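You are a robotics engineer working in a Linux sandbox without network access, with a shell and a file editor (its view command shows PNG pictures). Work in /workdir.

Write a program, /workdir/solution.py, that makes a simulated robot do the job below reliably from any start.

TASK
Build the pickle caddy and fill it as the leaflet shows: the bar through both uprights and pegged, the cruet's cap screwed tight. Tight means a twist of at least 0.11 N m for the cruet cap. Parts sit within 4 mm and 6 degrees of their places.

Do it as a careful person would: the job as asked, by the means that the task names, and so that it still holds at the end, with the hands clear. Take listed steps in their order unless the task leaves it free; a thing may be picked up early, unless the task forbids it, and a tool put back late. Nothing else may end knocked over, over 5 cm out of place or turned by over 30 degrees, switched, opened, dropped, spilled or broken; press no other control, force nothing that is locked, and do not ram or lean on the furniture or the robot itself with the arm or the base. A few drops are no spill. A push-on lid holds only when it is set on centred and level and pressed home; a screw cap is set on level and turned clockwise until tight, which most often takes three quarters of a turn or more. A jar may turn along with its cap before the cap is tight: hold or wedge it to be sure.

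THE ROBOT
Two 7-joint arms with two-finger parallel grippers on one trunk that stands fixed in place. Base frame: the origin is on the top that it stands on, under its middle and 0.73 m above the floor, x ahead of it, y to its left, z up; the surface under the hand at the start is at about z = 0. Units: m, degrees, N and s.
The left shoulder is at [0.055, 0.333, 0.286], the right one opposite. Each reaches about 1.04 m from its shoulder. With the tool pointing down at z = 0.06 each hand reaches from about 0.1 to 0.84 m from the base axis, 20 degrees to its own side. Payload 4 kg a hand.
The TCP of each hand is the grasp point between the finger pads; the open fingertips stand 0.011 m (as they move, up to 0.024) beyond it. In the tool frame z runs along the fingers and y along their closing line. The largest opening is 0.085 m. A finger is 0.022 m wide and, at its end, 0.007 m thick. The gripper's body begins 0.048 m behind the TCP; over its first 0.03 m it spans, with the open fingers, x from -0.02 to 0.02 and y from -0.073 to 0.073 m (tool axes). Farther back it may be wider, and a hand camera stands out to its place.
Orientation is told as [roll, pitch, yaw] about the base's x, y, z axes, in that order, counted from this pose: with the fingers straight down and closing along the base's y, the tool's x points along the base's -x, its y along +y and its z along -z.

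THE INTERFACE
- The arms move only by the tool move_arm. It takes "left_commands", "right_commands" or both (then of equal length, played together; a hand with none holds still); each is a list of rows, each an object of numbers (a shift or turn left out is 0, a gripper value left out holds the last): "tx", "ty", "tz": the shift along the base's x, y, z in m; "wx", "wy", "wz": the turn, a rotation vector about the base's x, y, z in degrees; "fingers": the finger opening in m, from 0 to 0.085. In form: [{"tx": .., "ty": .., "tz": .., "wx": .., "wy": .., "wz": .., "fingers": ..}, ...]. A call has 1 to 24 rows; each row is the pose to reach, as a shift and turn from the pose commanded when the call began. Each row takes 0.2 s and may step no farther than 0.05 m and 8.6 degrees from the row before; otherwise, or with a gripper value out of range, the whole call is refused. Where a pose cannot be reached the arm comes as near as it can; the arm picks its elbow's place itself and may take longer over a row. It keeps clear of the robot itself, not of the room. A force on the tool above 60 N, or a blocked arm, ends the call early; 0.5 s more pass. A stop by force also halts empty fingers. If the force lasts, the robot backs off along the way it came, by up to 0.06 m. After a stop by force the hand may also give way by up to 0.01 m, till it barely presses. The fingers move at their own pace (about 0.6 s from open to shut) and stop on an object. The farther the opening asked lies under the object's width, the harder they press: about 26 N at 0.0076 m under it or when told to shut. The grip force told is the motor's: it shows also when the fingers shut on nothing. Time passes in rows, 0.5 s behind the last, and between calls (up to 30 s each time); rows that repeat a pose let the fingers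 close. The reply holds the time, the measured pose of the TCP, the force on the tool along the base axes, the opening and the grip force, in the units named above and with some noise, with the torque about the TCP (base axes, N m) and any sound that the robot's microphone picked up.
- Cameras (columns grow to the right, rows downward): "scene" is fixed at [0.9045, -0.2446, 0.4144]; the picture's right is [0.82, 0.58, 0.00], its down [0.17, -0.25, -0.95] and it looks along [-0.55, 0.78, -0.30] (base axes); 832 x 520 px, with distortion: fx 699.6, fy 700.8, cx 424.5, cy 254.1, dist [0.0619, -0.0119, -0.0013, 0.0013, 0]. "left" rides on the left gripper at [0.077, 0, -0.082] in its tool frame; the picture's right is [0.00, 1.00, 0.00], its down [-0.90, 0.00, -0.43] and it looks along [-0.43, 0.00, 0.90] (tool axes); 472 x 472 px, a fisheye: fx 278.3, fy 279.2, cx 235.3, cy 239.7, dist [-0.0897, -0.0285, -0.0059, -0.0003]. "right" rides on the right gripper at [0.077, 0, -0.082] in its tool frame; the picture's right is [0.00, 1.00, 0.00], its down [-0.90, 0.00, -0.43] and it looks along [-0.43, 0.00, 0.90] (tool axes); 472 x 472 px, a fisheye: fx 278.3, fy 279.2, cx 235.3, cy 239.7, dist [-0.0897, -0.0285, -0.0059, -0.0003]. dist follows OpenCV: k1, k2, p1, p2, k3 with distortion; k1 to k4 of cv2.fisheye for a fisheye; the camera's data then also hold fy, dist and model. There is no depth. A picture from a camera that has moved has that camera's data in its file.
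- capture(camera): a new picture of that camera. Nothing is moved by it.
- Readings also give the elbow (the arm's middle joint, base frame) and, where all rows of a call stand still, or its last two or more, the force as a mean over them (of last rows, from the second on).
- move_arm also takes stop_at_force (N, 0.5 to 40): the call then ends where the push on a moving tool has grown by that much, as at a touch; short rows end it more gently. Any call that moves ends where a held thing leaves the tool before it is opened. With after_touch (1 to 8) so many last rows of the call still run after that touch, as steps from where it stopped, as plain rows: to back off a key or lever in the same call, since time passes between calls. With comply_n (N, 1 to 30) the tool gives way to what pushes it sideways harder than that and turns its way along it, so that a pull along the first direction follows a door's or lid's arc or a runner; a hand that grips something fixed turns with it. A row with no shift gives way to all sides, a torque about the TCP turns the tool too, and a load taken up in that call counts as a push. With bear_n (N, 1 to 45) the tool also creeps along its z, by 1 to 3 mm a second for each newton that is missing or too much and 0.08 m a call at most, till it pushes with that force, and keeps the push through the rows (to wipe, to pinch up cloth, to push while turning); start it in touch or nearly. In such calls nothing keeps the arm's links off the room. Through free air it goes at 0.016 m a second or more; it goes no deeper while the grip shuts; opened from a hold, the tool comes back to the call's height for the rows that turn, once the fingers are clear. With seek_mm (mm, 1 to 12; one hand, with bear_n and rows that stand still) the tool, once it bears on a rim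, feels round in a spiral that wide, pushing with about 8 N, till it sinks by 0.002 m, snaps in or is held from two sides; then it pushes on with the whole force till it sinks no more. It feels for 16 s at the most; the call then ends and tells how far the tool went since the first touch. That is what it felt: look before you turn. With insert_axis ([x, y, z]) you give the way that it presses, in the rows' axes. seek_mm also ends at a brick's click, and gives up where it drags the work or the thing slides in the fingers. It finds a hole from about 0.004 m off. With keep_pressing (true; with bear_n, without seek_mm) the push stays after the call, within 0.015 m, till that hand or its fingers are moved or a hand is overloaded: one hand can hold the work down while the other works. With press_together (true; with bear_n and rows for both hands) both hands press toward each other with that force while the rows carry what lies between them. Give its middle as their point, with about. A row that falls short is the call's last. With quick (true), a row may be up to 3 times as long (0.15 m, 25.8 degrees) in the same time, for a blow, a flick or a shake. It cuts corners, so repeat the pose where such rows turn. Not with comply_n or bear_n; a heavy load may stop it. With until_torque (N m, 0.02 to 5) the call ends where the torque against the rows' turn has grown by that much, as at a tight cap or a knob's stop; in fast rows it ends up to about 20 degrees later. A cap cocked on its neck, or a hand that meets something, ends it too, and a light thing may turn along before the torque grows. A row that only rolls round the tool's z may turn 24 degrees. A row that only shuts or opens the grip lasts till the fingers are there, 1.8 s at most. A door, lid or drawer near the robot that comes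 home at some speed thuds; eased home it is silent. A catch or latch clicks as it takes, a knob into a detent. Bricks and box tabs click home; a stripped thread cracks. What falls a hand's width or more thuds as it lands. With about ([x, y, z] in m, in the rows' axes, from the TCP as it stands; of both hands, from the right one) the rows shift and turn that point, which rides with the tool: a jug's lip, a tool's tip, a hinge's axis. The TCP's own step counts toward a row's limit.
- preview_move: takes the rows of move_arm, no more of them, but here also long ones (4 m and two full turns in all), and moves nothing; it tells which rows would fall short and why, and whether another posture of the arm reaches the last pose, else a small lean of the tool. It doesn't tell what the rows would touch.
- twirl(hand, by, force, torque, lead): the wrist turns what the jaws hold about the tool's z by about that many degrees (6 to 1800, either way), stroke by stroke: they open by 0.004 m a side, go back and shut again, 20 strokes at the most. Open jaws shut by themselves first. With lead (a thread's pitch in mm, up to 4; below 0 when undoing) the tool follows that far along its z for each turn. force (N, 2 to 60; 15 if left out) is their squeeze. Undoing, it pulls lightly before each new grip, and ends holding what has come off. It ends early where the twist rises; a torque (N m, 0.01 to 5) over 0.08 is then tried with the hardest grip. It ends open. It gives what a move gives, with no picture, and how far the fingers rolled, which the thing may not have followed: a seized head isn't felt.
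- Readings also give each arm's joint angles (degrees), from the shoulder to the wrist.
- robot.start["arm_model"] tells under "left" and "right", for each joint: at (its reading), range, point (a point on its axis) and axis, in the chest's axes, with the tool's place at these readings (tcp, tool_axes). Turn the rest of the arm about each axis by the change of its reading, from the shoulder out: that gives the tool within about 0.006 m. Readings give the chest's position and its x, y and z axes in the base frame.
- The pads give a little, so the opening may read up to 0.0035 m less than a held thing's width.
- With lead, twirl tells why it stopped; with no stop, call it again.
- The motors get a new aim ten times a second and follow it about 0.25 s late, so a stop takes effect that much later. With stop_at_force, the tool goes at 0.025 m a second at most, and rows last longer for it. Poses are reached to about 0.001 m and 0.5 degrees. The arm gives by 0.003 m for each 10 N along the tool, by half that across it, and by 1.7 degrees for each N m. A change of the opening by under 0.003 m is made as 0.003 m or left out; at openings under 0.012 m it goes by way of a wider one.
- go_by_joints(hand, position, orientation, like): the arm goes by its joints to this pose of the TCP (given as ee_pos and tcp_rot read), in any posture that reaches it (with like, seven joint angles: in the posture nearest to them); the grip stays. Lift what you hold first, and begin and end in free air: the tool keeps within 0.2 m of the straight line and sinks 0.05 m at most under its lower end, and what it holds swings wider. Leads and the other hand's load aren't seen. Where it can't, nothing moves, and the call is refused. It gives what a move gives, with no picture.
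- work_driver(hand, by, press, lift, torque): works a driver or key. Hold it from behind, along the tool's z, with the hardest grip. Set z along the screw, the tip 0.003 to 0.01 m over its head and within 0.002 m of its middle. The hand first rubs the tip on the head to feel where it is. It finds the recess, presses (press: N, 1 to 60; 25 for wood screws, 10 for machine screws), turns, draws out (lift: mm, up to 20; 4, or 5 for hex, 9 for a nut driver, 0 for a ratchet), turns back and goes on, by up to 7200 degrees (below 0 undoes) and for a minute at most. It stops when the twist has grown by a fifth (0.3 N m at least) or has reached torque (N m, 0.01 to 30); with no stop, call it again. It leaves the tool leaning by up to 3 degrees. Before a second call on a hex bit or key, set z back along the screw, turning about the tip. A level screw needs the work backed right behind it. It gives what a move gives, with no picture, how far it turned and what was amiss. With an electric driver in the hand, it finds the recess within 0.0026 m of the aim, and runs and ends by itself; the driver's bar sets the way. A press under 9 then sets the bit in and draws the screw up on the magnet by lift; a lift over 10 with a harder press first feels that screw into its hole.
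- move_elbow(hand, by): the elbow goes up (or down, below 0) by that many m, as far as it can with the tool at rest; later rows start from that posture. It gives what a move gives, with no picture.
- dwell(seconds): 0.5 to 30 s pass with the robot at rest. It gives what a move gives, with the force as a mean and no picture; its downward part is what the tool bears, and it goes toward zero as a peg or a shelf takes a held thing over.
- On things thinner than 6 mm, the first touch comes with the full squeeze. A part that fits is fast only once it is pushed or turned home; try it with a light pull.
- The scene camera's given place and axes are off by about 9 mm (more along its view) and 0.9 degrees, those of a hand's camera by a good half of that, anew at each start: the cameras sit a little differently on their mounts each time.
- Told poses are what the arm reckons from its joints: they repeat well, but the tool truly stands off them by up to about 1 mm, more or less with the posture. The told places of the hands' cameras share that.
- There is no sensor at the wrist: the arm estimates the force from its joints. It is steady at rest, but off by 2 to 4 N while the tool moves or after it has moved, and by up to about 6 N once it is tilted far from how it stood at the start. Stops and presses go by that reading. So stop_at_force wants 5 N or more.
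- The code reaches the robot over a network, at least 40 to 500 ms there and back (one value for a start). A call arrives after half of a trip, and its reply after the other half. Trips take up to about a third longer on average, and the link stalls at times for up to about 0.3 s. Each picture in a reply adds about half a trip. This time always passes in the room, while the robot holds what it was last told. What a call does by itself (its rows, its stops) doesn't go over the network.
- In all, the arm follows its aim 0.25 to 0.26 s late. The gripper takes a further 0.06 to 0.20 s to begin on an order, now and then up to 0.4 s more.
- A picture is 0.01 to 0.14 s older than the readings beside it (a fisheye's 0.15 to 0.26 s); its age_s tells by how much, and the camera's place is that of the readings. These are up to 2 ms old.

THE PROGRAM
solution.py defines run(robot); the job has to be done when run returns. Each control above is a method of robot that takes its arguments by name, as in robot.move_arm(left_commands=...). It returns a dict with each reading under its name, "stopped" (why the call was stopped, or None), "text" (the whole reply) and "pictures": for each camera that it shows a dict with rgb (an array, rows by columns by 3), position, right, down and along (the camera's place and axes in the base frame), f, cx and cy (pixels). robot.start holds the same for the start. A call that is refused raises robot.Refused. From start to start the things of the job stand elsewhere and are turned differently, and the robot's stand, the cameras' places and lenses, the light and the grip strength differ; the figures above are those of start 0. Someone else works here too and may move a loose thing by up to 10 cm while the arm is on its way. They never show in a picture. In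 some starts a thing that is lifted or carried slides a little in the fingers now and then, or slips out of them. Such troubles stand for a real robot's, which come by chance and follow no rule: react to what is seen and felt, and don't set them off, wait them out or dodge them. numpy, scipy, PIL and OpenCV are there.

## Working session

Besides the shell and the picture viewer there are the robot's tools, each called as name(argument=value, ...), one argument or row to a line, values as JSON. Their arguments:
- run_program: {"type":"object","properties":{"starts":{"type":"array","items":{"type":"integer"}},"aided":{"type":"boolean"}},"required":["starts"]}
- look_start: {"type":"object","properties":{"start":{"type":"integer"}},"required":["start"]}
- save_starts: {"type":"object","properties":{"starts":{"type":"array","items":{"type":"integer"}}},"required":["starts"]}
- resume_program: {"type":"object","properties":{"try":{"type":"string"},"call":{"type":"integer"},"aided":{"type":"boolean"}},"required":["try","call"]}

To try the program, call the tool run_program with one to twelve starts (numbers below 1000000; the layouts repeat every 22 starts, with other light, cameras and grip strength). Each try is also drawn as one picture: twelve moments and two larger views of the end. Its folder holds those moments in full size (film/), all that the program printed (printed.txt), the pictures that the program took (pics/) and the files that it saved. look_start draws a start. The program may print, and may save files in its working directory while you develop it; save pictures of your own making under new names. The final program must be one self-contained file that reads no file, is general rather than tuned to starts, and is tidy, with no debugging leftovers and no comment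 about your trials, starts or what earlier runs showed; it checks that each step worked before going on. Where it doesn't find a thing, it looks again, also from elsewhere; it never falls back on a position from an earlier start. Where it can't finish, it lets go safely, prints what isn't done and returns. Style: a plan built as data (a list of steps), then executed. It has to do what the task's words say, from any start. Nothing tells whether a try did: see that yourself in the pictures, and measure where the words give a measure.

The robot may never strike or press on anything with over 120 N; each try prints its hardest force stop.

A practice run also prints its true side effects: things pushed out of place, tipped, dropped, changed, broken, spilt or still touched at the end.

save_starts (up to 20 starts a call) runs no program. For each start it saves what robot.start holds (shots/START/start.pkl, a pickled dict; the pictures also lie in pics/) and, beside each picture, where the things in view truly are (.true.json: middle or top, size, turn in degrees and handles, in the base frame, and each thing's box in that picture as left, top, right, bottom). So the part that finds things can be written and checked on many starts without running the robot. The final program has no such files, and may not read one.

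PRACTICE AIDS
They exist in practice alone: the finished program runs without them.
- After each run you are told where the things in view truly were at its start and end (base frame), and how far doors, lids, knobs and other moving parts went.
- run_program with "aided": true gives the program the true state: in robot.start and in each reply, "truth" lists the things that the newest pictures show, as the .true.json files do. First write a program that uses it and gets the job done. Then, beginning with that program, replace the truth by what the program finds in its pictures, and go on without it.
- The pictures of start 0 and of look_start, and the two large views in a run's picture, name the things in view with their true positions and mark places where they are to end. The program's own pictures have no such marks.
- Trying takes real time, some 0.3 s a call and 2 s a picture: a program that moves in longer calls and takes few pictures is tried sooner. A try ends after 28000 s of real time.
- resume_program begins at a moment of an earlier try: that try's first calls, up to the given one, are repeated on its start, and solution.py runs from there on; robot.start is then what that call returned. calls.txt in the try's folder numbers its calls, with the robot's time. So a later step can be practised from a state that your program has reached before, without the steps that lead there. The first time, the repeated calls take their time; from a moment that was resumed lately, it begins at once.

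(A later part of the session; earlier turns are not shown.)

```bash
cd /workdir; cat src/20_parts.py src/35_fit.py src/50_arm.py
```

```text
# ---------------------------------------------------------------- the parts (sizes in mm)

BOARD_TOP = 12 * MM
WELLS = {"cruet": (-36, 36, 23.7, 6), "shaker": (36, 36, 17.7, 6),
         "white crock": (-36, -35, 28.7, 6), "blue crock": (36, -35, 28.7, 6)}
SLOT_X, PEG_X, WINDOW_Z = 88, 100, 124.5

BASE = Blocks([(-105, 105, -75, 75, 0, 24)],
              [(x - 5.3, x + 5.3, -18.3, 18.3, 6, 30) for x in (-SLOT_X, SLOT_X)], list(WELLS.values()))
UPRIGHT = Blocks([(-5, 5, -28, 28, 18, 146), (-5, 5, -18, 18, 0, 18)],
                 [(-9, 9, -8.5, 8.5, WINDOW_Z - 8.5, WINDOW_Z + 8.5)])
PEG = Blocks([(-3.5, 3.5, -12, 12, 22, 52), (-3.5, 3.5, -3.5, 3.5, 0, 22)])
BAR = Blocks([(-122, 122, -8, 8, -8, 8), (-125, 125, -6.3, 6.3, -6.3, 6.3)],
             [(x - 4.1, x + 4.1, -4.1, 4.1, -12, 12) for x in (-PEG_X, PEG_X)])
UNDER_BAR = Blocks([(-125, 125, -8, 8, -140, 0)])
CROCK = Lathe([(0, 0), (28, 0), (28, 52), (24.5, 52), (24.5, 30), (0, 30)])
LID = Lathe([(0, 0), (24.5, 0), (24.5, 6), (28, 7.3), (28, 8.5), (14, 12), (7.8, 12), (7.8, 22), (6.2, 26), (0, 26)])
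CRUET = Lathe([(0, 0), (23, 0), (23, 50), (14, 60), (10.6, 60), (10.6, 74), (8, 74), (8, 73), (0, 73)])
CAP = Lathe([(0, 12), (12, 12), (12, 0), (16, 0), (16, 14), (14, 17), (9, 19), (3.5, 20), (2.5, 28), (0, 28)])
SHAKER = Lathe([(0, 0), (17, 0), (17, 49.5), (17.3, 49.5), (17.3, 52.5), (17, 52.5), (17, 78), (13, 78),
                (13, 80), (0, 80)])
TABLE = Blocks([(-3000, 0, -1500, 1500, -30, 0)], outlined=False)
BOARD = Blocks([(-150, 150, -360, 360, 0, 12)])
LEAFLET = Blocks([(-328, 0, -210, 210, -2, 0)])
LEAFLET_SLOPE = 54 * DEG
LEAFLET_STAND = Blocks([(-328, 0, -210, 210, -190, 0)])
COLUMN = Lathe([(0, 0), (50, 0), (50, 330), (0, 330)])
RACKS = {UPRIGHT: Blocks([(-11, 11, -24, 24, 0, 16)], [(-5.5, 5.5, -18.5, 18.5, -9, 30)]),
         PEG: Blocks([(-9, 9, -9, 9, 0, 18)], [(-4, 4, -4, 4, -9, 30)])}

# Spots whose paint tells which way round a part lies: the point, the way it faces, and the paint.
MARKS = {SHAKER: [((x, y, z), facing, paint) for x, y in ((9, 0), (-9, 0), (0, 9), (0, -9), (0, 0))
                  for z, facing, paint in ((80, Z, "red"), (0, -Z, "yellow dark"))],
         BAR: [(x * X + 8 * facing, facing, paint) for x in (-PEG_X, PEG_X)
               for facing, paint in ((Z, "dark"), (-Z, "dark"), (Y, "teak"), (-Y, "teak"))]}


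@dataclass(eq=False)
class Thing:
    """Something in the room, with the pose at which it is believed to be."""
    name: str
    solid: Solid
    paint: str = None
    pose: np.ndarray = None

    @property
    def centre(self):
        return carry(self.pose, self.solid.middle)

    @property
    def skin(self):
        return carry(self.pose, self.solid.skin)

    def distance(self, points):
        return self.solid.distance(local(self.pose, points))

    def at(self, pose):
        return Thing(self.name, self.solid, self.paint, pose)


PARTS = {"base": (BASE, "wood white"), "upright 1": (UPRIGHT, "wood"), "upright 2": (UPRIGHT, "wood"),
         "bar": (BAR, "teak"), "shaker": (SHAKER, "yellow red"), "cruet": (CRUET, "brown"),
         "blue crock": (CROCK, "blue red"), "blue lid": (LID, "blue"),
         "white crock": (CROCK, "cream white"), "white lid": (LID, "white"),
         "peg 1": (PEG, "red"), "peg 2": (PEG, "red"), "cap": (CAP, "red")}


# ---------------------------------------------------------------- the hand (tool axes, mm)

CAMERA_PLACE = np.array([77, 0, -82]) * MM


def fingertip(opening):
    """How far the fingertips stand beyond the TCP."""
    return np.sqrt((57 * MM) ** 2 - (opening / 2 - 4.9 * MM) ** 2) - 32.3 * MM


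def hand_boxes(opening):
    """The hand as boxes: first the two pads and the two fingers, then links, body, cameras and wrist."""
    half, tip = opening / 2 / MM, fingertip(opening) / MM
    knuckle_y, knuckle_z = np.interp(half, (0, 25, 42.5), (63, 69, 69)), np.interp(half, (0, 42.5), (-63, -92))
    one_side = [(-11, 11, half, half + 7, tip - 38, tip), (-11, 11, half + 7, half + 13, tip - 38, tip - 5),
                (-15, 15, half + 1, half + 20, tip - 45, tip - 36), (-15, 15, half + 1, half + 33, tip - 54, tip - 42)]
    for t in (0.17, 0.5, 0.83):
        z = tip - 50 + t * (knuckle_z - tip + 50)
        outer = half + 33 + min(1, t + 0.17) * (knuckle_y - half - 33)
        inner = max(0, half + 1 - (t + 0.17) * half * 1.1)
        one_side.append((-19, 19, inner, max(outer, half + 33), z - 9, z + 9))
    both = [b for x0, x1, y0, y1, z0, z1 in one_side for b in ((x0, x1, y0, y1, z0, z1), (x0, x1, -y1, -y0, z0, z1))]
    return both + [(-17, 17, -30, 30, -100, -48), (-36, 36, -38, 38, -165, -98), (-56, -30, -20, 20, -122, -82),
                   (62, 98, -14, 14, -118, -82), (35, 76, -46, 46, -168, -130), (-44, 44, -44, 44, -250, -165),
                   (-60, 60, -60, 60, -370, -250)]


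# ---------------------------------------------------------------- fitting shapes to pictures

MOST_SWELL = 0.8


class Outline:
    """The edges of a thing that one view should show."""

    def __init__(self, view, thing, others=()):
        self.view, self.thing = view, thing
        eye = local(thing.pose, view.eye)
        pixel = norm(eye - thing.solid.middle) / view.focal[0]
        points, tangents = thing.solid.edges(eye, max(MM, 2 * pixel, thing.solid.radius / 70))
        for things, margin in (([], 0), ([thing], 0), (view.hand, 1.2 * MM), (others, 0.5 * MM + pixel)):
            placed = carry(thing.pose, points)
            keep = ~view.hidden(placed, things, margin) if things else view.shows(view.pixels(placed))
            points, tangents = points[keep], tangents[keep]
        sight = unit(points - eye)
        across = np.cross(tangents, sight)
        keep = norm(across) > 0.25
        self.points, sight, across = points[keep], sight[keep], unit(across[keep])
        ahead, behind = (thing.solid.cuts(self.points + side * 1.5 * pixel * across, sight, -1, 1) for side in (1, -1))
        self.rim = ahead != behind
        self.outward = np.where((ahead & ~behind)[:, None], -across, across)
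        self.swell = 0.0

    def __len__(self):
        return len(self.points)

    def search(self, reach):
        """Looks for each point's edge within so many pixels; keeps its place and how clear it is."""
        view, pose = self.view, self.thing.pose
        pixels = view.pixels(carry(pose, self.points))
        self.normals = unit(view.pixels(carry(pose, self.points + MM * self.outward)) - pixels)
        pixels = pixels + self.swell * self.rim[:, None] * self.normals
        steps = np.arange(-reach - 3, reach + 3.1, 0.5)
        lines = pixels[:, None] + steps[:, None] * self.normals[:, None]
        beside = self.normals[:, None, ::-1] * (0.8, -0.8)
        shades = (sample(view.shades, lines + beside) + sample(view.shades, lines - beside)) / 2
        slope = norm(shades[:, 2:] - shades[:, :-2])
        strength = slope[:, 5:-5]
        peaks = (strength >= slope[:, 4:-6]) & (strength > slope[:, 6:-4])
        paint = sample(view.paint(self.thing.paint), lines)
        within, beyond = (paint[:, :-12] + paint[:, 2:-10]) / 2, (paint[:, 12:] + paint[:, 10:-2]) / 2
        suits = np.where(self.rim[:, None], within * (1 - 0.55 * beyond), 0.7 * np.maximum(within, beyond))
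        clear = peaks * strength ** 2 / (strength ** 2 + 0.025 ** 2) * (0.2 + 0.8 * suits)
        favour = (0.6 + 0.4 * strength / (strength + 0.1)) * np.exp(-0.7 * (steps[6:-6] / reach) ** 2)
        rows, chosen = np.arange(len(self)), np.argmax(clear * favour, axis=1)
        a, b, c = (slope[rows, chosen + 5 + k] for k in (-1, 0, 1))
        self.offsets = steps[chosen + 6] + 0.25 * np.clip((c - a) / np.maximum(2 * b - a - c, 1e-9), -2, 2)
        self.found = pixels + self.offsets[:, None] * self.normals
        self.clear = clear[rows, chosen]

    def equations(self, spread_px):
        """Weighted misses, and how they change with the thing's pose, its rim's swell and the camera's mount."""
        view, camera = self.view, self.view.pose
        placed = carry(self.thing.pose, self.points)
        seen = local(camera, placed)
        pixels = view.lens_pixels(seen)
        slopes = np.stack([np.sum((view.lens_pixels(seen + 1e-5 * axis) - pixels) * self.normals, axis=1) / 1e-5
                           for axis in (X, Y, Z)], axis=1)
        misses = np.sum((self.found - pixels) * self.normals, axis=1) - self.swell * self.rim
        weights = np.sqrt(self.clear / (1 + (misses / spread_px) ** 2) ** 2)
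        outer = slopes @ camera[:3, :3].T
        changes = np.c_[outer, np.cross(placed - self.thing.centre, outer), self.rim, -slopes, -np.cross(seen, slopes)]
        return weights * misses, weights[:, None] * changes


@dataclass
class Belief:
    """How far a thing may lie from a pose: shifts (mm) of its middle or of a pivot, and turns (degrees)."""
    pose: np.ndarray
    shifts: tuple = (20, 20, 20)
    turns: tuple = (30, 30, 30)
    axes: np.ndarray = field(default_factory=lambda: np.eye(3))
    pivot: np.ndarray = None

    def equations(self, thing):
        pivot = carry(self.pose, thing.solid.middle) if self.pivot is None else self.pivot
        moved = carry(thing.pose, local(self.pose, pivot))
        misses = np.r_[pivot - moved, turn_vector(self.pose[:3, :3] @ thing.pose[:3, :3].T)]
        changes = np.eye(6)
        changes[:3, 3:] = np.cross(np.eye(3), moved - thing.centre).T
        leeway = np.r_[np.multiply(self.shifts, MM), np.multiply(self.turns, DEG)]
        weights = np.kron(np.eye(2), self.axes.T) / leeway[:, None]
        return weights @ misses, weights @ changes


def fit(thing, views, belief=None, others=(), reaches=(6, 4, 2.5, 2), mount=None):
    """Moves the thing (and the mount, if given) till its edges lie on those in the views.

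    Glare makes a bright thing look a little larger than it is, so its rim may swell or shrink.
    """
    belief, swell = belief or Belief(thing.pose), 0.0
    for number, reach in enumerate(reaches):
        if number == 0 or reaches[number - 1] > 2.6:
            outlines = [o for o in (Outline(view, thing, others) for view in views) if len(o) > 3]
        for outline in outlines:
            outline.swell = swell
            outline.search(reach)
        for _ in range(2):
            misses, changes = belief.equations(thing)
            equations = [(misses, np.c_[changes, np.zeros((6, 7))]), ([-swell * reach], reach * np.eye(13)[6:7])]
            equations += [outline.equations(0.45 * reach) for outline in outlines]
            if mount is not None:
                leeway = np.repeat([5 * MM, DEG], 3)
                equations.append((-np.r_[mount.offset[:3, 3], turn_vector(mount.offset[:3, :3])] / leeway,
                                  np.eye(13)[7:] / leeway[:, None]))
            misses, changes = (np.concatenate(part) for part in zip(*equations))
            step = np.linalg.lstsq(changes[:, :7 if mount is None else 13], misses, rcond=None)[0]
            thing.pose = shifted(turned(thing.pose, turn(step[3:6]), thing.centre), step[:3])
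            swell = float(np.clip(swell + step[6], -MOST_SWELL, MOST_SWELL))
            for outline in outlines:
                outline.swell = swell
            if mount is not None:
                mount.offset = mount.offset @ frame(step[7:10], turn(step[10:]))
    return agreement(outlines)


def best(results):
    """Of results that begin with a score, the one that scores highest."""
    return max(results, key=lambda result: result[0])


def agreement(outlines):
    """The share of the outlines' points that lie on a fitting edge; inner edges count less."""
    met, total = 0.0, 8.0
    for outline in outlines:
        outline.search(2)
        weights = np.where(outline.rim, 1.0, 0.35)
        met += np.sum(weights * np.minimum(outline.clear / 0.55, 1) * np.exp(-(outline.offsets / 1.1) ** 2))
        total += weights.sum()
    return met / total


def marks_facing(thing, eye):
    """The thing's marks that face the eye: where each is, its paint, and how squarely it faces."""
    marks = [(carry(thing.pose, np.multiply(point, MM)), thing.pose[:3, :3] @ facing, paint)
             for point, facing, paint in MARKS.get(thing.solid, ())]
    marks = [(point, paint, facing @ unit(eye - point)) for point, facing, paint in marks]
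    return [mark for mark in marks if mark[2] > 0.3]


def wrong_marks(thing, views, others):
    """The share of the thing's marks in sight that do not show their paint."""
    wrong, total = 0.0, 0.1
    for view in views:
        for point, paint, squareness in marks_facing(thing, view.eye):
            pixel = view.pixels(point[None])
            if view.shows(pixel)[0] and not view.hidden(point[None], view.hand + others, MM)[0]:
                wrong += squareness ** 2 * (1 - sample(view.paint(paint), pixel)[0])
                total += squareness ** 2
    return wrong / total


# ---------------------------------------------------------------- moving an arm

POINTING_DOWN = np.diag([-1.0, 1.0, -1.0])
SHUT, WIDE_OPEN = 1 * MM, 85 * MM


def tool_axes(yaw, lean=(0, 0, 0)):
    return turn(lean) @ turn(yaw * Z) @ POINTING_DOWN


def backed(tool, distance):
    return shifted(tool, -distance * tool[:3, 2])


def mirrored(pose):
    mirror = np.diag([1, -1, 1, 1])
    return mirror @ pose @ mirror


def gap_between(a, b):
    """The distance and the angle between two poses."""
    return norm(b[:3, 3] - a[:3, 3]), norm(turn_vector(b[:3, :3] @ a[:3, :3].T))


def line(start, end, step=45 * MM, angle=8 * DEG):
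    """Poses along the straight way from start (left out) to end."""
    distance, rotation = gap_between(start, end)
    count = max(1, int(np.ceil(max(distance / step, rotation / angle))))
    shift, spin = end[:3, 3] - start[:3, 3], turn_vector(end[:3, :3] @ start[:3, :3].T)
    return [frame(start[:3, 3] + shift * k / count, turn(spin * k / count) @ start[:3, :3])
            for k in range(1, count + 1)]


def rows_through(poses, step=45 * MM, angle=8 * DEG):
    """Evenly paced poses along a chain of poses, the first left out; they halt at its sharp corners."""
    rows, passed = [poses[0]], []
    for pose in (pose for a, b in zip(poses, poses[1:]) for pose in line(a, b, step / 6, angle / 6)):
        distance, rotation = gap_between(rows[-1], pose)
        chord = unit(pose[:3, 3] - rows[-1][:3, 3])
        cut = max((norm(np.cross(chord, other[:3, 3] - rows[-1][:3, 3])) for other in passed), default=0)
        if distance > step or rotation > angle or cut > 3 * MM:
            rows.append(passed[-1])
            passed = []
        passed.append(pose)
    rows.append(poses[-1])
    paced = []
    for before, row, after in zip(rows, rows[1:], rows[2:]):
        arriving, leaving = row[:3, 3] - before[:3, 3], after[:3, 3] - row[:3, 3]
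        sharp = norm(arriving) > 15 * MM and angle_between(arriving, leaving) > 40 * DEG
        paced += [row, row] if sharp else [row]
    return paced + line(rows[-2], rows[-1], 0.4 * step)


class Arm:
    """The readings and the moves of one arm. The right one is told as seen in a mirror, where it is a left one."""

    def __init__(self, robot, side):
        self.robot, self.side = robot, side
        self.signs = np.ones(6) if side == "left" else np.array([1, -1, 1, -1, 1, -1])
        self.note(robot.start)

    def note(self, reply):
        def read(name):
            return np.array(reply[f"{self.side}_{name}"], float)

        shift, spin = np.split(self.signs, 2)
        rotation = Rotation.from_euler("xyz", spin * read("tcp_rot"), degrees=True).as_matrix()
        self.pose = frame(shift * read("ee_pos"), rotation @ POINTING_DOWN)
        self.force, self.torque = shift * read("wrist_force"), spin * read("torque")
        self.opening, self.squeeze, self.stopped = float(read("opening")), float(read("grip_force")), reply["stopped"]

    def _commands(self, poses, opening):
        rows = []
        for pose in poses:
            step = np.r_[pose[:3, 3] - self.pose[:3, 3], turn_vector(pose[:3, :3] @ self.pose[:3, :3].T) / DEG]
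            rows.append(dict(zip(("tx", "ty", "tz", "wx", "wy", "wz"), map(float, self.signs * step))))
            if opening is not None:
                rows[-1]["fingers"] = float(np.clip(opening, 0, WIDE_OPEN))
        return {f"{self.side}_commands": rows}

    def play(self, poses, opening=None, **options):
        """Plays the poses as rows; tells whether all of them ran."""
        while poses:
            rows, poses = poses[:24], poses[24:]
            self.note(self.robot.move_arm(**self._commands(rows, opening), **options))
            if self.stopped:
                return False
            if poses:
                poses = line(self.pose, poses[0]) + poses[1:]
        return True

    def move(self, pose, step=45 * MM, opening=None, **options):
        return self.play(line(self.pose, pose, step), opening, **options)

    def set_opening(self, opening):
        self.play([self.pose], opening)

    def take_posture(self, pose, joints):
        """Goes to the pose by the joints, in the posture nearest to these angles."""
        angles = Rotation.from_matrix(pose[:3, :3] @ POINTING_DOWN).as_euler("xyz", degrees=True)
        position, orientation = np.split(self.signs * np.r_[pose[:3, 3], angles], 2)
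        self.note(self.robot.go_by_joints(hand=self.side, position=position.tolist(), orientation=orientation.tolist(),
                                          like=joints))

    def raise_elbow(self):
        self.note(self.robot.move_elbow(hand=self.side, by=0.1))

    def rest(self, seconds=0.5):
        self.note(self.robot.dwell(seconds=seconds))
```

```bash
cd /workdir; cat src/58_hand.py; cat dev/trace.py; cat dev/capexp.py; cat dev/mkcap.py; cat dev/mkres.py; cat build.sh seg.sh
```

```text
# ---------------------------------------------------------------- a hand and its load

TOUCH = 7
SAG = 22 * MM  # the room that is left under a load, as it may slide down in the fingers
BRINK = 90 * MM  # the strip along the table's edge from which a dropped part could fall to the floor


def aligned(thing, target):
    """The target pose, spun as far as the thing's symmetry allows toward how it is turned now."""
    if thing.solid.round:
        return frame(target[:3, 3], swing(thing.pose[:3, 2], target[:3, 2]) @ thing.pose[:3, :3])
    return min((target @ frame(rotation=turn(spin * Z)) for spin in (0, np.pi)),
               key=lambda pose: gap_between(pose, thing.pose)[1])


class Hand:
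    """An arm that moves among known things, and the load that it holds."""

    def __init__(self, robot, side):
        self.arm, self.things, self.seats = Arm(robot, side), {}, {}
        self.load = self.grip = self.in_hand = self.as_taken = self.taken_from = None

    @property
    def slide(self):
        """How far the load has slid down in the fingers."""
        return (self.arm.pose @ (self.as_taken - self.in_hand))[2, 3]

    def others(self, thing):
        return [other for other in self.things.values() if other is not thing]

    def follow(self):
        """Keeps the load's pose up with the hand, and notices when it has slipped out."""
        if self.load is None:
            return
        self.load.pose = self.arm.pose @ self.in_hand
        if self.arm.opening < (self.grip.width - 5) * MM:
            self.load.pose = landed(self.load, self.others(self.load))
            name, self.load = self.load.name, None
            raise Trouble(f"the {name} slipped out of the fingers")

    def move(self, goal, step=45 * MM, **options):
        """Goes straight to the goal; tells whether nothing stopped the hand."""
        finished = self.arm.move(goal, step, **options)
        self.follow()
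        return finished

    def travel(self, goal, opening=None):
        """Goes to the goal over whatever is in the way."""
        for _ in range(2):
            body = [hand_points(frame(), width) for width in {self.arm.opening, opening or self.arm.opening}]
            if self.load:
                load = carry(self.in_hand, self.load.solid.skin)
                body += [load, load - SAG * self.arm.pose[2, :3], load - SAG * goal[2, :3]]
            self.arm.play(rows_through(route(self.arm.pose, goal, np.vstack(body), self.others(self.load))), opening)
            self.follow()
            distance, angle = gap_between(self.arm.pose, goal)
            if distance < 4 * MM and angle < 3 * DEG:
                return
            if self.arm.stopped or norm(self.arm.force) > 12:
                break
        raise Trouble("the hand did not get to its goal")

    def tool_for(self, target):
        """The tool's pose that has the load at the target."""
        return aligned(self.load, target) @ inverse(self.in_hand)

    def come_down(self, thing, tool):
        """Goes the last bit of the way to that pose on the thing, feeling for what may be in the way."""
        self.move(backed(tool, 0.8 * APPROACH))
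        self.move(tool, 5 * MM, stop_at_force=TOUCH + 1)
        if gap_between(self.arm.pose, tool)[0] > 3.5 * MM:
            raise Trouble(f"the hand was held up on its way to the {thing.name}")

    def close_on(self, thing, grip):
        self.arm.set_opening((grip.width - 8) * MM)
        if not -4.5 < self.arm.opening / MM - grip.width < 2.5:
            self.arm.set_opening(grip.opening)
            raise Trouble(f"the fingers did not close on the {thing.name} as they should")
        self.load, self.grip, self.taken_from = thing, grip, thing.pose
        self.in_hand = self.as_taken = inverse(self.arm.pose) @ thing.pose
        self.seats.pop(thing.name, None)

    def leave_edge(self):
        """Brings a load that hangs near the table's edge farther in while it is still low, if there is room."""
        wanting = self.load.centre[0] + BRINK - self.things["table"].pose[0, 3]
        if wanting < 15 * MM:
            return
        body, others = np.vstack([hand_points(self.arm.pose, self.arm.opening), self.load.skin]), self.others(self.load)
        for share, aside in itertools.product((1, 0.6), (0, 0.5, -0.5, 1, -1)):
            shift = share * wanting * (aside * Y - X) + 12 * MM * Z
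            free = all(gaps(body + part * shift, others).min() > 9 * MM for part in (0.25, 0.5, 0.75, 1))
            if free and strain(shifted(self.arm.pose, shift)) < np.inf:
                self.move(shifted(self.arm.pose, shift), 12 * MM)
                return

    def carry_to(self, tool):
        """Draws the load gently up and out of what it stands in, and brings it to that pose of the tool."""
        self.move(shifted(self.arm.pose, 24 * MM * Z), 6 * MM)
        if self.load.solid.round:
            self.leave_edge()
        self.travel(tool)

    def let_go(self, retreat=APPROACH):
        self.load = None
        self.arm.set_opening((self.grip.width + 9) * MM)
        goal = backed(self.arm.pose, retreat)
        if retreat and not self.move(goal, 15 * MM):
            self.move(goal, 15 * MM)

    def put_down(self, goal):
        """Lowers the load from just above the goal till it touches, and leaves it there."""
        self.move(shifted(self.tool_for(goal), 20 * MM * Z), 10 * MM)
        self.move(shifted(self.tool_for(goal), -(6 * MM + self.slide) * Z), 2 * MM, stop_at_force=TOUCH)
        self.let_go()

    def press(self, force, poses):
        """Plays the poses while the tool bears down with that force."""
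        self.arm.play(poses, bear_n=force, insert_axis=[0.0, 0.0, -1.0])
        self.follow()

    def ease_off(self):
        """Takes the push off the tool."""
        for _ in range(3):
            if self.arm.force[2] > 3.5:
                self.move(shifted(self.arm.pose, 0.3 * MM * self.arm.force[2] * Z))

    def recover(self):
        """Puts back whatever the hand still holds, and lifts the hand clear."""
        if not self.load:
            self.move(backed(self.arm.pose, 30 * MM), 15 * MM)
        elif self.load.name in self.seats:
            self.let_go()
        else:
            self.move(shifted(self.arm.pose, (25 * MM + self.slide) * Z), 8 * MM)
            self.travel(shifted(self.taken_from @ inverse(self.in_hand), 25 * MM * Z))
            self.put_down(self.taken_from)

    def withdraw(self):
        """Leaves the hand empty and clear of the work."""
        try:
            self.recover()
        except Trouble:
            if self.load:
                self.move(shifted(self.arm.pose, -self.load.centre[2] * Z), 3 * MM, stop_at_force=TOUCH)
                self.let_go()
        self.move(shifted(self.arm.pose, max(0.28 - self.arm.pose[2, 3], 0) * Z), 25 * MM)


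# ---- dev only: tracing
import pickle as _pk, time as _tm, traceback as _tb, os as _os
_TN={'caddy base':'base','white pickle crock':'white crock','blue pickle crock':'blue crock','soy cruet':'cruet','chilli shaker':'shaker','caddy upright':'upright','locking peg':'peg','carrying bar':'bar','white crock lid':'white lid','blue crock lid':'blue lid','cruet cap':'cap'}
def _r(v,k=1000,n=1): return '('+' '.join('%.*f'%(n,x*k) for x in v)+')'
class Rec:
    def __init__(s,robot):
        s.r=robot; s.start=robot.start; s.Refused=robot.Refused; s.f=open('log.txt','a'); s.p=open('calls.pkl','ab'); s.n=0; s.truth=[]; s.t=robot.start['t']; s.w=None; s.o=open('states.pkl','ab')
        _pk.dump(('start',{},robot.start),s.p)
    def say(s,*a): print(*a,file=s.f,flush=True)
    def __getattr__(s,name):
        def call(**kw):
            s.n+=1
            try: r=getattr(s.r,name)(**kw)
            except s.Refused as e:
                s.say('#%d'%s.n,name,'REFUSED',e); _pk.dump((name,kw,str(e)),s.p); raise
            _pk.dump((name,kw,r),s.p); s.p.flush()
            if name=='capture':
                s.truth=r.get('truth') or []
                _pk.dump((s.n,_state(s.w)),s.o); s.o.flush()
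            opt=' '.join('%s=%s'%(k[:6],np.round(v,3).tolist()) for k,v in kw.items() if not k.endswith('commands') and not isinstance(v,str) and k!='insert_axis')
            rows=kw.get('left_commands') or kw.get('right_commands') or []
            extra=[l for l in r['text'].split('\n') if l.strip() and not l.startswith(('left_','right_','t:','chest','left joints','right joints'))]
            if 'left_ee_pos' in r:
                s.t=r['t']; h='right' if 'right_commands' in kw else 'left'; extra=[l for l in extra if not l.startswith('stops so')]
                s.say('  #%d'%s.n,name[:4]+' R'*(h=='right'),len(rows),opt,'t%.0f'%r['t'],_r(r[h+'_ee_pos']),_r(r[h+'_tcp_rot'],1),'F'+_r(r[h+'_wrist_force'],1),'T'+_r(r[h+'_torque'],1,2),'op%.1f'%(r[h+'_opening']*1000),_r(r[h+'_joint angles'],1,0),extra or '')
            else: s.say('  #%d'%s.n,name[:4])
            return r
        return call
    def vs(s,t):
        if t.pose is None: return t.name+' none'
        out='%s %s T%.1f'%(t.name,_r(t.centre),tilt_of(t.pose)/DEG)
        c=[x for x in s.truth if _TN.get(x['name'])==t.name.rstrip(' 12')]
        if c:
            x=min(c,key=lambda x:norm(t.centre-x['centre']))
            out+=' err%s trueT%d'%(_r(t.centre-x['centre']),x['tilt'])
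            if not t.solid.round: out+=' yawerr%.1f'%(wrap(2*(heading(t.pose[:3,0])-x['yaw']*DEG))/2/DEG)
        return out
def _state(w):
    return dict(things={k:(t.name,t.pose) for k,t in w.things.items()},seats=w.seats,mount=w.mount.offset,taken_from=w.taken_from,load=w.load and w.load.name,grip=w.grip and tuple(w.grip.__dict__.values()),in_hand=w.in_hand)
def _restore(w,st):
    w.helper.arm.note(w.robot.start)
    for k,(n,p) in st['things'].items():
        so,pa=PARTS[n] if n in PARTS else ({'table':TABLE,'column':COLUMN,'board':BOARD,'leaflet':LEAFLET_STAND}.get(n) or RACKS[PARTS[k[8:]][0]],'black')
        w.things[k]=Thing(n,so,pa,np.array(p))
    w.seats={k:np.array(v) for k,v in st['seats'].items()}; w.mount.offset=np.array(st['mount'])
    w.taken_from=st.get('taken_from'); w.as_taken=st['in_hand'] and np.array(st['in_hand'])
    w.load=st['load'] and w.things[st['load']]; w.grip=st['grip'] and Grip(*st['grip']); w.in_hand=None if st['in_hand'] is None else np.array(st['in_hand'])
_SC=[]
_fit=fit
def fit(*a,**k):
    r=_fit(*a,**k); _SC.append(r); return r
def _wrap(name,after=None,before=None):
    meth=hasattr(Worker,name); f=getattr(Worker,name) if meth else globals()[name]
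    def g(w,*a,**k):
        R=w.robot; t0=_tm.process_time(); n0=len(_SC)
        if before: R.say(name.upper(),before(w,R,*a))
        r=f(w,*a,**k)
        if after: R.say(name.upper(),after(w,R,r,*a),'sc'+_r(_SC[n0:][-6:],100,0),'cpu%.0f'%(_tm.process_time()-t0))
        return r
    if meth: setattr(Worker,name,g)
    else: globals()[name]=g
_wrap('survey',lambda w,R,r:'\n    '.join(R.vs(t) for t in w.things.values() if t.name in PARTS or t.name in('table','leaflet','board')))
_wrap('locate',lambda w,R,r,t,v:'%.2f '%r+R.vs(t))
_wrap('take',lambda w,R,r,t,h,v:R.vs(t),lambda w,R,t,h,v:'%s cost%.1f grip%s tilt%.0f roll%.0f>%.0f'%(t.name,h.cost,np.round(h.grip.point).tolist(),180-tilt_of(h.take)/DEG,polar(h.take)[3]/DEG,polar(h.leave)[3]/DEG))
_wrap('see_base',lambda w,R,r,v:R.vs(w.base))
_wrap('see_load',lambda w,R,r,v:'%s slide%.1f '%(r,w.slide*1000)+R.vs(w.load)+' inhand'+_r(w.in_hand[:3,3])+_r(w.in_hand[:3,2],57.3))
_wrap('see_bar',lambda w,R,r,v,l:R.vs(w.things['bar'])+' seat'+_r(w.seats['bar'][:3,3]))
_wrap('find_resting_bar',lambda w,R,r:R.vs(w.things['bar'])+' seat'+_r(w.seats['bar'][:3,3]))
_wrap('insert',lambda w,R,r,s:'height %.1f'%((w.load.pose[2,3]-s.seat(w)[2,3])*1000))
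_wrap('is_seated',lambda w,R,r,s,v:str(r)+' '+R.vs(w.things[s.part]))
_wrap('find_base',None,lambda w,R:'')
_wrap('turn_cap',lambda w,R,r,s,a,*b:'twist %.3f angle %.0f '%(r,a/DEG)+str([(x['yaw'],x['centre'][2],x['tilt']) for x in R.truth if x['name'] in('cruet cap','soy cruet')]))
_wrap('enter_window',lambda w,R,r,d,f:'%s tip %.1f'%(r,tip_place(w,d)*1000))
_wrap('slide_bar',lambda w,R,r,d,f:'tip %.1f '%(tip_place(w,d)*1000)+R.vs(w.load))
_wrap('get_help',lambda w,R,r,t,*a:str(r)+' '+R.vs(t))
_wrap('drag',lambda w,R,r,t:str(r)+' '+R.vs(t),lambda w,R,t:R.vs(t))
_wrap('set_right',None,lambda w,R,t,v,*a:t.name)
_wrap('recover',None,lambda w,R:'')
_wrap('find_strays',None,lambda w,R:str(w.strays))
_carry_out=carry_out
def carry_out(w,step,*a):
    R=w.robot; R.say('==== STEP',step.part,'call',R.n,'t%.0f'%R.t); _pk.dump((('step',step.part,R.n),_state(w)),R.o); R.o.flush()
    ok=_carry_out(w,step,*a); R.say('==== DONE' if ok else '==== FAILED',step.part,'t%.0f'%R.t); return ok
_init=Worker.__init__
def _init2(w,robot): _init(w,robot); robot.w=w
Worker.__init__=_init2
_Tinit=Trouble.__init__
_ROBOT=[]
def _Tinit2(e,m): _Tinit(e,m); _ROBOT and _ROBOT[0].say('!!!! TROUBLE',m)
Trouble.__init__=_Tinit2
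_run=run
def _main(robot): _run(robot)
def run(robot):
    robot=Rec(robot); _ROBOT.append(robot)
    try: _main(robot)
    except Exception: robot.say(_tb.format_exc()); print(_tb.format_exc()[-600:])
    if robot.w: _pk.dump((('step','end',robot.n),_state(robot.w)),robot.o); robot.o.flush()


# ---- dev only: cap twist experiment
PLAN[:]=[PLAN[6],PLAN[7]]
def review(w): return []
def _stroke(worker, start, angle, push, wedge):
    arm, cap, R = worker.arm, worker.things["cap"], worker.robot
    def grasp():
        return frame(carry(cap.pose, CAP_GRIP.tool(0, 0)[:3, 3]), start[:3, :3])
    worker.move(grasp(), 10 * MM)
    worker.see_base([worker.look()])
    worker.move(grasp(), 10 * MM)
    worker.close_on(cap, CAP_GRIP)
    worker.note_seat(cap)
    z0=arm.pose[2,3]; sq=arm.squeeze
    if push is None: push=float(np.clip(PAD_HOLD*sq,13,26))
    worker.move(shifted(wedged(worker, arm.pose, wedge), -0.3 * MM * push * Z))
    worker.press(push, [arm.pose] * 2 + line(arm.pose, arm.pose @ frame(rotation=turn(angle * Z))))
    def three():
        out=[-arm.torque@arm.pose[:3,2]]
        for _ in range(2): arm.rest(); out.append(-arm.torque@arm.pose[:3,2])
        return out
    F=arm.force.copy(); z1=arm.pose[2,3]
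    a=three(); worker.ease_off(); b=three()
    if wedge: worker.move(wedged(worker, arm.pose, -wedge))
    z2=arm.pose[2,3]
    worker.let_go(0)
    R.say('EXP',repr(dict(push=round(push,1),wedge=round(wedge/DEG),sq=sq,F=F.round(1).tolist(),dz=[round((z-z0)*1000,1) for z in(z1,z2)],a=np.round(a,3).tolist(),b=np.round(b,3).tolist(),base=np.round(worker.base.centre[:2]*1000,1).tolist())))
_screw=screw_on
def _screw2(w,step):
    _screw(w,step)
    start,angle=free_stroke(w,step.seat(w)); w.travel(backed(start,40*MM),42*MM)
    for push,wedge in [(None,12),(13,12),(None,0),(None,6),(13,0)]*2:
        _stroke(w,start,min(angle,45*DEG),push,wedge*DEG)
    w.move(backed(w.arm.pose,APPROACH),15*MM); check_seat(w,step)
PLAN[1].action=_screw2
"""mkcap.py RUN CAPTURE STEP [laststep]: goes on from the state at that capture"""
import sys,pickle,subprocess
sys.argv,a=sys.argv[:1],sys.argv[1:]
src=open('/workdir/dev/mkres.py').read().split('run,name=')[0]; exec(src)
S=states(a[0]); name=a[2]; last=a[3] if len(a)>3 else 'peg 2'
open('/workdir/dev/_res.py','w').write(f'''
_ST={plain(S[int(a[1])])!r}
def _main(robot):
    if robot.start['t']<1: return _run(robot)
    w=Worker(robot); _restore(w,_ST)
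    for step in PLAN:
        if step.part not in w.seats or step.part=={name!r}:
            if not carry_out(w,step): break
        if step.part=={last!r}: break
    if 'peg 2' in w.seats: print('review',[s.part for s in review(w)])
    w.withdraw()
''')
subprocess.run(['/workdir/build.sh','dev/trace.py','dev/_res.py'])
"""mkres.py RUN STEPNAME [laststep] [extra.py]: builds solution.py that goes on from that step of that run; prints the call number"""
import sys,pickle,glob,subprocess,numpy as np
def states(run):
    f=open(sorted(glob.glob(f'/workdir/runs/{run}*/states.pkl'))[0],'rb'); out={}
    while True:
        try: k,v=pickle.load(f); out[k]=v
        except EOFError: return out
def plain(x):
    if isinstance(x,np.ndarray): return np.round(x,7).tolist()
    if isinstance(x,dict): return {k:plain(v) for k,v in x.items()}
    if isinstance(x,(tuple,list)): return tuple(plain(v) for v in x)
    if isinstance(x,np.generic): return x.item()
    return x
run,name=sys.argv[1:3]; last=sys.argv[3] if len(sys.argv)>3 else 'peg 2'
S=states(run); k=[k for k in S if isinstance(k,tuple) and k[1]==name][0]
open('/workdir/dev/_res.py','w').write(f'''
_ST={plain(S[k])!r}
def _main(robot):
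    if robot.start['t']<1: return _run(robot)
    w=Worker(robot); _restore(w,_ST)
    if '_exp' in globals(): return _exp(w,robot)
    for step in PLAN:
        if step.part not in w.seats or step.part=={name!r}:
            if not carry_out(w,step): break
        if step.part=={last!r}: break
    if 'peg 2' in w.seats: print('review',[s.part for s in review(w)])
    w.withdraw()
''')
subprocess.run(['/workdir/build.sh','dev/trace.py','dev/_res.py']+sys.argv[4:]); print('call',k[2])
#!/bin/bash
# build.sh [extra files...]: src modules, then extras, into solution.py
cd /workdir; cat src/[0-9]*.py "$@" > solution.py
#!/bin/bash
# seg.sh RUN FROMCALL TOCALL
f=/workdir/runs/$1/log.txt
sed -n "/  #$2 /,/  #$3 /p" $f | grep -v "dwel\|capt" | sed -E 's/ \(-?[0-9]+( -?[0-9]+){6}\)//; s/-0\.0+([ )])/0\1/g; s/([ (])0\.0+([ )])/\10\2/g' | cut -c1-${W:-200}
```

```bash
cd /workdir/dev; for f in load.py t61.py t67.py t68.py t69.py t33.py sub.py; do echo "## $f"; cat $f; done; ls ../runs | tail -30; df -h /workdir | tail -1
```

```text
## load.py
import glob,pickle,sys,json,time,os
sys.path.insert(0,'/workdir/dev')
from v import sheet,grid
exec(''.join(open(f).read() for f in sorted(glob.glob('/workdir/src/[0-9]*.py'))))
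def tool_of(r,side='left'):
    return frame(r[side+'_ee_pos'],Rotation.from_euler('xyz',r[side+'_tcp_rot'],degrees=True).as_matrix()@np.diag([-1.,1,-1]))
TN={'caddy base':'base','white pickle crock':'white crock','blue pickle crock':'blue crock','soy cruet':'cruet','chilli shaker':'shaker','caddy upright':'upright','locking peg':'peg','carrying bar':'bar','white crock lid':'white lid','blue crock lid':'blue lid','cruet cap':'cap','pickle caddy leaflet':'leaflet','black board':'board'}
def truths(lists):
    T={}
    for L in lists:
        for t in L or []:
            if t['name'] in TN: T[(TN[t['name']],round(t['centre'][1],1) if TN[t['name']] in('upright','peg') else 0)]=t
    out={}
    for (n,_),t in sorted(T.items()):
        if n in('upright','peg'): n=n+(' 2' if n+' 1' in out else ' 1')
        out[n]=t
    return out
def true_thing(n,t):
    s,p=PARTS[n]; R=turn(Z*t['yaw']*DEG)
    return Thing(n,s,p,frame(np.array(t['centre'])-R@s.middle,R))
def survey_data(s):
    d=pickle.load(open(glob.glob(f'/workdir/runs/007_start{s}/log.pkl')[0],'rb')); m=Mount()
    V=[View(l['pic'],tool_of(l['read']),l['read']['left_opening'],m) for l in d['log']]
    return V,m,truths([d['start']['truth']]+[l['truth'] for l in d['log']])
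SURV=[1,2,3,4,6,7,9,10,11,12,13,17]
def draw(v,things,box=None,scale=4,others=True,focus=None):
    im=cv2.resize(v.rgb,None,fx=scale,fy=scale,interpolation=cv2.INTER_CUBIC)
    for t in things:
        o=Outline(v,t,[x for x in things if x is not t] if others else [])
        if len(o):
            for p,r in zip(v.pixels(carry(t.pose,o.points)),o.rim): cv2.circle(im,tuple(np.rint((p+0.5)*scale-0.5).astype(int)),1,(0,255,0) if r else (0,255,255),-1)
    if box:
        c=v.pixels(things[0].centre if focus is None else focus)*scale; h=box*scale//2
        im=cv2.copyMakeBorder(im,2*h,2*h,2*h,2*h,0); c=np.clip(c,-h,472*scale+h).astype(int)+2*h
        im=im[c[1]-h:c[1]+h,c[0]-h:c[0]+h]
    return im
def calls(run):
    f=open(sorted(glob.glob(f'/workdir/runs/{run}*/calls.pkl'))[0],'rb'); out=[]
    while True:
        try: out.append(pickle.load(f))
        except Exception: return out
def run_views(run,m=None,cam='left'):
    m=m or Mount(); V={}; last=None
    for i,(n,kw,r) in enumerate(calls(run)):
        if isinstance(r,str): continue
        if 'left_ee_pos' in r: last=r
        if n=='capture' and kw['camera']==cam:
            V[i]=View(r['pictures'][cam],tool_of(last,cam),last[cam+'_opening'],m); V[i].truth=r.get('truth')
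    return V,m
def states(run):
    f=open(sorted(glob.glob(f'/workdir/runs/{run}*/states.pkl'))[0],'rb'); out={}
    while True:
        try: k,v=pickle.load(f); out[k]=v
        except EOFError: return out
def things_of(st):
    out={}
    for k,(n,p) in st['things'].items():
        so,pa=PARTS[n] if n in PARTS else ({'table':TABLE,'column':COLUMN,'board':BOARD,'leaflet':LEAFLET_STAND}.get(n) or RACKS[PARTS[k[8:]][0]],'black')
        out[k]=Thing(n,so,pa,np.array(p))
    return out
class Run:
    def __init__(s,run):
        s.C=calls(run); s.S=states(run); s.m=Mount(); s.caps=[i for i,c in enumerate(s.C) if c[0]=='capture']; s.m.offset=s.S[s.caps[-1]]['mount']
    def view(s,i):
        r=s.C[i][2]; last=s.C[i-1][2]; v=View(r['pictures']['left'],tool_of(last),last['left_opening'],s.m); v.truth=r.get('truth'); return v
    def things(s,i): return things_of(s.S[i])
    def after(s,i): return things_of(s.S[s.caps[min(s.caps.index(i)+1,len(s.caps)-1)]])
    def truth(s,i,t):
        c=[x for x in s.C[i][2].get('truth') or [] if TN.get(x['name'])==t.name.rstrip(' 12')]
        return min(c,key=lambda x:norm(t.centre-x['centre'])) if c else None
## t61.py
import numpy as np
# base(x,y,yaw); white, blue, cruet, shaker, up, peg, up, peg, bar, wlid, blid, cap : x,y,z(,yaw)
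D={
120:[(391,644,91),(427,608,44),(425,682,44),(355,607,55),(355,680,58),(393,555,91,91),(392,546,154,91),(389,734,91,91),(389,744,154,91),(391,645,142,91),(427,608,77),(426,681,77),(355,607,94)],
121:[(340,651,88),(374,614,44),(377,686,44),(302,616,55),(306,688,58),(337,563,91,88),(337,552,154,88),(342,739,91,88),(343,749,154,88),(340,651,142,88),(374,614,77),(376,686,77),(302,616,94)],
122:[(453,704,-104),(428,747,44),(411,678,44),(497,729,55),(480,661,58),(432,618,91,76),(431,608,154,76),(475,790,91,76),(478,800,154,76),(454,704,142,76),(428,748,77),(411,679,77),(497,729,94)],
123:[(406,594,-75),(364,620,44),(382,550,44),(432,637,55),(451,569,58),(429,508,91,105),(431,499,154,105),(384,680,91,105),(381,690,154,104),(406,594,142,105),(363,620,77),(383,550,77),(432,637,94)],
124:[(418,689,7),(386,650,44),(457,659,44),(377,721,55),(450,730,58),(330,679,91,7),(320,678,154,-173),(506,700,91,7),(516,702,154,8),(418,690,142,-173),(386,650,77),(458,658,77),(377,721,94)],
125:[(389,651,90),(425,616,44),(425,687,44),(352,615,55),(355,688,58),(389,562,91,90),(390,552,154,90),(390,740,91,90),(389,750,154,90),(389,651,142,90),(424,617,77),(424,687,77),(352,615,94)],
126:[(395,623,178),(432,657,44),(360,658,44),(430,586,55),(358,588,58),(483,620,91,-2),(492,620,154,178),(306,625,91,-2),(295,625,154,-2),(393,623,142,178),(433,657,77),(359,658,77),(430,586,94)],
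127:[(423,611,-111),(404,658,44),(378,590,44),(470,631,55),(445,565,58),(392,528,91,69),(389,519,154,69),(455,694,91,69),(459,704,154,70),(424,612,142,69),(403,658,77),(378,590,77),(470,631,94)],
128:[(407,649,94),(444,615,44),(440,688,44),(374,611,55),(368,683,58),(413,560,91,94),(414,550,154,94),(401,737,91,94),(400,747,154,94),(407,648,142,94),(445,615,77),(439,688,77),(374,611,94)],
129:[(405,651,89),(440,615,44),(440,688,44),(368,614,55),(370,687,58),(404,562,91,90),(404,551,154,90),(406,739,91,90),(406,749,154,90),(405,650,142,-90),(440,614,77),(440,687,77),(368,614,94)],
130:[(389,651,90),(424,615,44),(424,687,44),(352,615,55),(354,687,58),(388,562,91,90),(388,552,154,90),(389,740,91,90),(390,750,154,89),(389,651,142,-91),(424,615,77),(424,687,77),(352,615,94)],
131:[(389,550,90),(425,515,44),(425,587,44),(352,515,55),(355,587,58),(389,462,91,89),(389,453,154,90),(390,640,91,90),(389,650,154,89),(389,551,142,90),(425,515,77),(424,587,77),(352,515,94)]}
N='white blue cruet shaker up peg up peg bar wlid blid cap'.split()
P=[(-36,-35,44),(36,-35,44),(-36,36,55),(36,36,58),(88,0,91),(100,0,154),(88,0,91),(100,0,154),(0,0,142),(-36,-35,77),(36,-35,77),(-36,36,94)]
for s,d in D.items():
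    bx,by,a=d[0]; c,sn=np.cos(np.radians(a)),np.sin(np.radians(a)); out=[];ang=[]
    for n,p,t in zip(N,P,d[1:]):
        x,y=t[0]-bx,t[1]-by; u,v=c*x+sn*y,-sn*x+c*y
        if n in('up','peg'): u=abs(u)
        out.append((np.linalg.norm(np.subtract((u,v,t[2]),p)),n))
        if len(t)>3: ang.append(abs((t[3]-a+90)%180-90))
    print(s,'worst %.1f mm (%s)'%max(out),'worst yaw',max(ang))
## t67.py
exec(open('/workdir/dev/load.py').read())
R=Run(sys.argv[1]); caps=list(map(int,sys.argv[2:]))
th=R.things(caps[-1]); bar=th['bar']; others=[t for t in th.values() if t is not bar]
V=[R.view(i) for i in caps]; tb=R.truth(caps[-1],bar); print(tb,bar.centre)
ax=bar.pose[:3,0]
end=min((carry(bar.pose,s*0.1*X) for s in(1,-1)),key=lambda p:norm(p-V[0].tool[:3,3]))
ims=[draw(v,[bar]+others[4:],90,5,focus=end) for v in V]+[draw(v,[],90,5,focus=end) for v in V]
cv2.imwrite('/workdir/dev/o.png',np.vstack([np.hstack(ims[:len(V)]),np.hstack(ims[len(V):])])[...,::-1])
for s in range(-6,7):
    b=bar.at(shifted(bar.pose,s*MM*ax))
    sc=fit(b,V,Belief(b.pose,(3,1,0.01),(0.01,0.01,0.3),b.pose[:3,:3]),others,(5,3,2,2))
    print(s,'%.3f'%sc,'err %.1f'%((b.centre-tb['centre'])@ax*1000))
## t68.py
exec(open('/workdir/dev/load.py').read())
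import re
for run in sys.argv[1:]:
    R=Run(run); log=open(f'/workdir/runs/{run}/log.txt').read().split('\n')
    last=None; cap=None
    for l in log:
        m=re.match(r'\s+#(\d+) capt',l)
        if m: cap=int(m[1])
        if l.startswith('==== DONE peg 2'): last=cap
    if last is None: continue
    caps=[c for c in R.caps if c>last][:3]
    th=R.after(caps[-1]); bar=th['bar']; base=th['base']; others=[t for t in th.values() if t is not bar]
    V=[R.view(i) for i in caps]; tb=R.truth(caps[-1],bar); tbase=R.truth(caps[-1],base); ax=base.pose[:3,0]
    tp=np.mean([R.truth(caps[-1],th[p])['centre'] for p in('peg 1','peg 2')],0)
    true=(np.array(tb['centre'])-tbase['centre'])@ax*1000; truep=(tp-tbase['centre'])@ax*1000
    def trial(s):
        b=bar.at(shifted(bar.pose,s*MM*ax))
        return fit(b,V,Belief(b.pose,(3,1,0.01),(0.01,0.01,0.3),b.pose[:3,:3]),others,(5,3,2,2)),local(base.pose,b.centre)[0]*1000
    rs=[trial(s) for s in(0,-6,-3,3,6)]
    pe=[]
    for p in('peg 1','peg 2'):
        def tr(s):
            q=th[p].at(shifted(th[p].pose,s*MM*ax)); sc=fit(q,V,Belief(q.pose,(3,1,0.3),(1,1,1),base.pose[:3,:3]),[t for t in th.values() if t is not th[p]],(5,3,2,2)); return sc,local(base.pose,q.centre)[0]*1000
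        pe.append(best(tr(s) for s in(-3,0,3)))
    print(run,'true %.1f (pegs %.1f) believed %.1f single %.1f multi %.1f pegs %.1f'%(true,truep,local(base.pose,bar.centre)[0]*1000,rs[0][1],best(rs)[1],(pe[0][1]+pe[1][1])/2),'sc %.2f %.2f %.2f'%(best(rs)[0],pe[0][0],pe[1][0]),flush=True)
## t69.py
exec(open('/workdir/dev/load.py').read())
import re
for run in sys.argv[1:]:
    C=calls(run); log=open(f'/workdir/runs/{run}/log.txt').read().split('\n'); n=0; ins=[]
    for l in log:
        m=re.match(r'\s+#(\d+) ',l)
        if m: n=int(m[1])
        if l.startswith('INSERT'): ins.append(n)
    print(run)
    for n in ins[-2:]:
        out=[]
        for i in range(n-3,n+6):
            nm,kw,r=C[i]; T={TN.get(t['name']):t for t in r.get('truth') or []}
            if 'bar' in T and 'base' in T and i in(n-3,n-2,n-1,n,n+1,n+2,n+3,n+4,n+5):
                ax=level(T['base']['yaw']*DEG); off=(np.array(T['bar']['centre'])-T['base']['centre'])@ax*1000
                if 'left_ee_pos' in r:
                    tl=tool_of(r); tip=carry(tl,np.array([0,0,0.05]))
                    out.append('%s%s b%.0f tip%.1f op%.0f'%('*' if i==n else '',nm[:2],off,(tip-T['base']['centre'])@ax*1000,r['left_opening']*1000))
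        print('   ',' | '.join(out))
## t33.py
import re,sys,glob,numpy as np
for d in sorted(glob.glob('/workdir/runs/%s*'%sys.argv[1])):
    rel=[];tw=[]
    try: L=open(d+'/log.txt').read().split('\n')
    except Exception: continue
    for l in L:
        m=re.match(r'TURN_CAP twist (\S+) angle (\d+) \[(.*)\]',l)
        if m:
            ts=sorted(eval('['+m.group(3)+']'),key=lambda t:t[1])
            if len(ts)==2: rel.append(ts[0][0]-ts[1][0]); tw.append(float(m.group(1)))
    if not rel: continue
    import pickle
    f=open(d+'/calls.pkl','rb'); last=None
    while True:
        try: n,k,r=pickle.load(f)
        except Exception: break
        if n=='capture' and not isinstance(r,str):
            T={x['name']:x for x in r.get('truth') or []}
            if 'soy cruet' in T and 'cruet cap' in T: last=T['soy cruet']['yaw']-T['cruet cap']['yaw']
    u=np.degrees(np.unwrap(np.radians(rel+[last]))); u-=u[0]
    print(d[-7:],' '.join('%.0f'%x for x in u[7:]),'| twists',tw[7:])
## sub.py
def sub(p,*pairs):
    p='/workdir/src/'+p if '/' not in p else p
    s=open(p).read()
    for a,b in pairs:
        assert s.count(a)==1,(p,a,s.count(a))
        s=s.replace(a,b)
    open(p,'w').write(s)
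043_start136
043_start137
043_start138
043_start139
043_start140
043_start141
044_start121
045_start138
046_start121
046_start139
046_start142
046_start143
046_start147
046_start149
046_start153
046_start157
046_start159
046_start161
053_start161
053_start203
053_start223
053_start230
053_start234
053_start275
053_start278
053_start287
053_start291
053_start307
053_start309
053_start314
/dev/vda        252G  8.3G   73G  11% /
```

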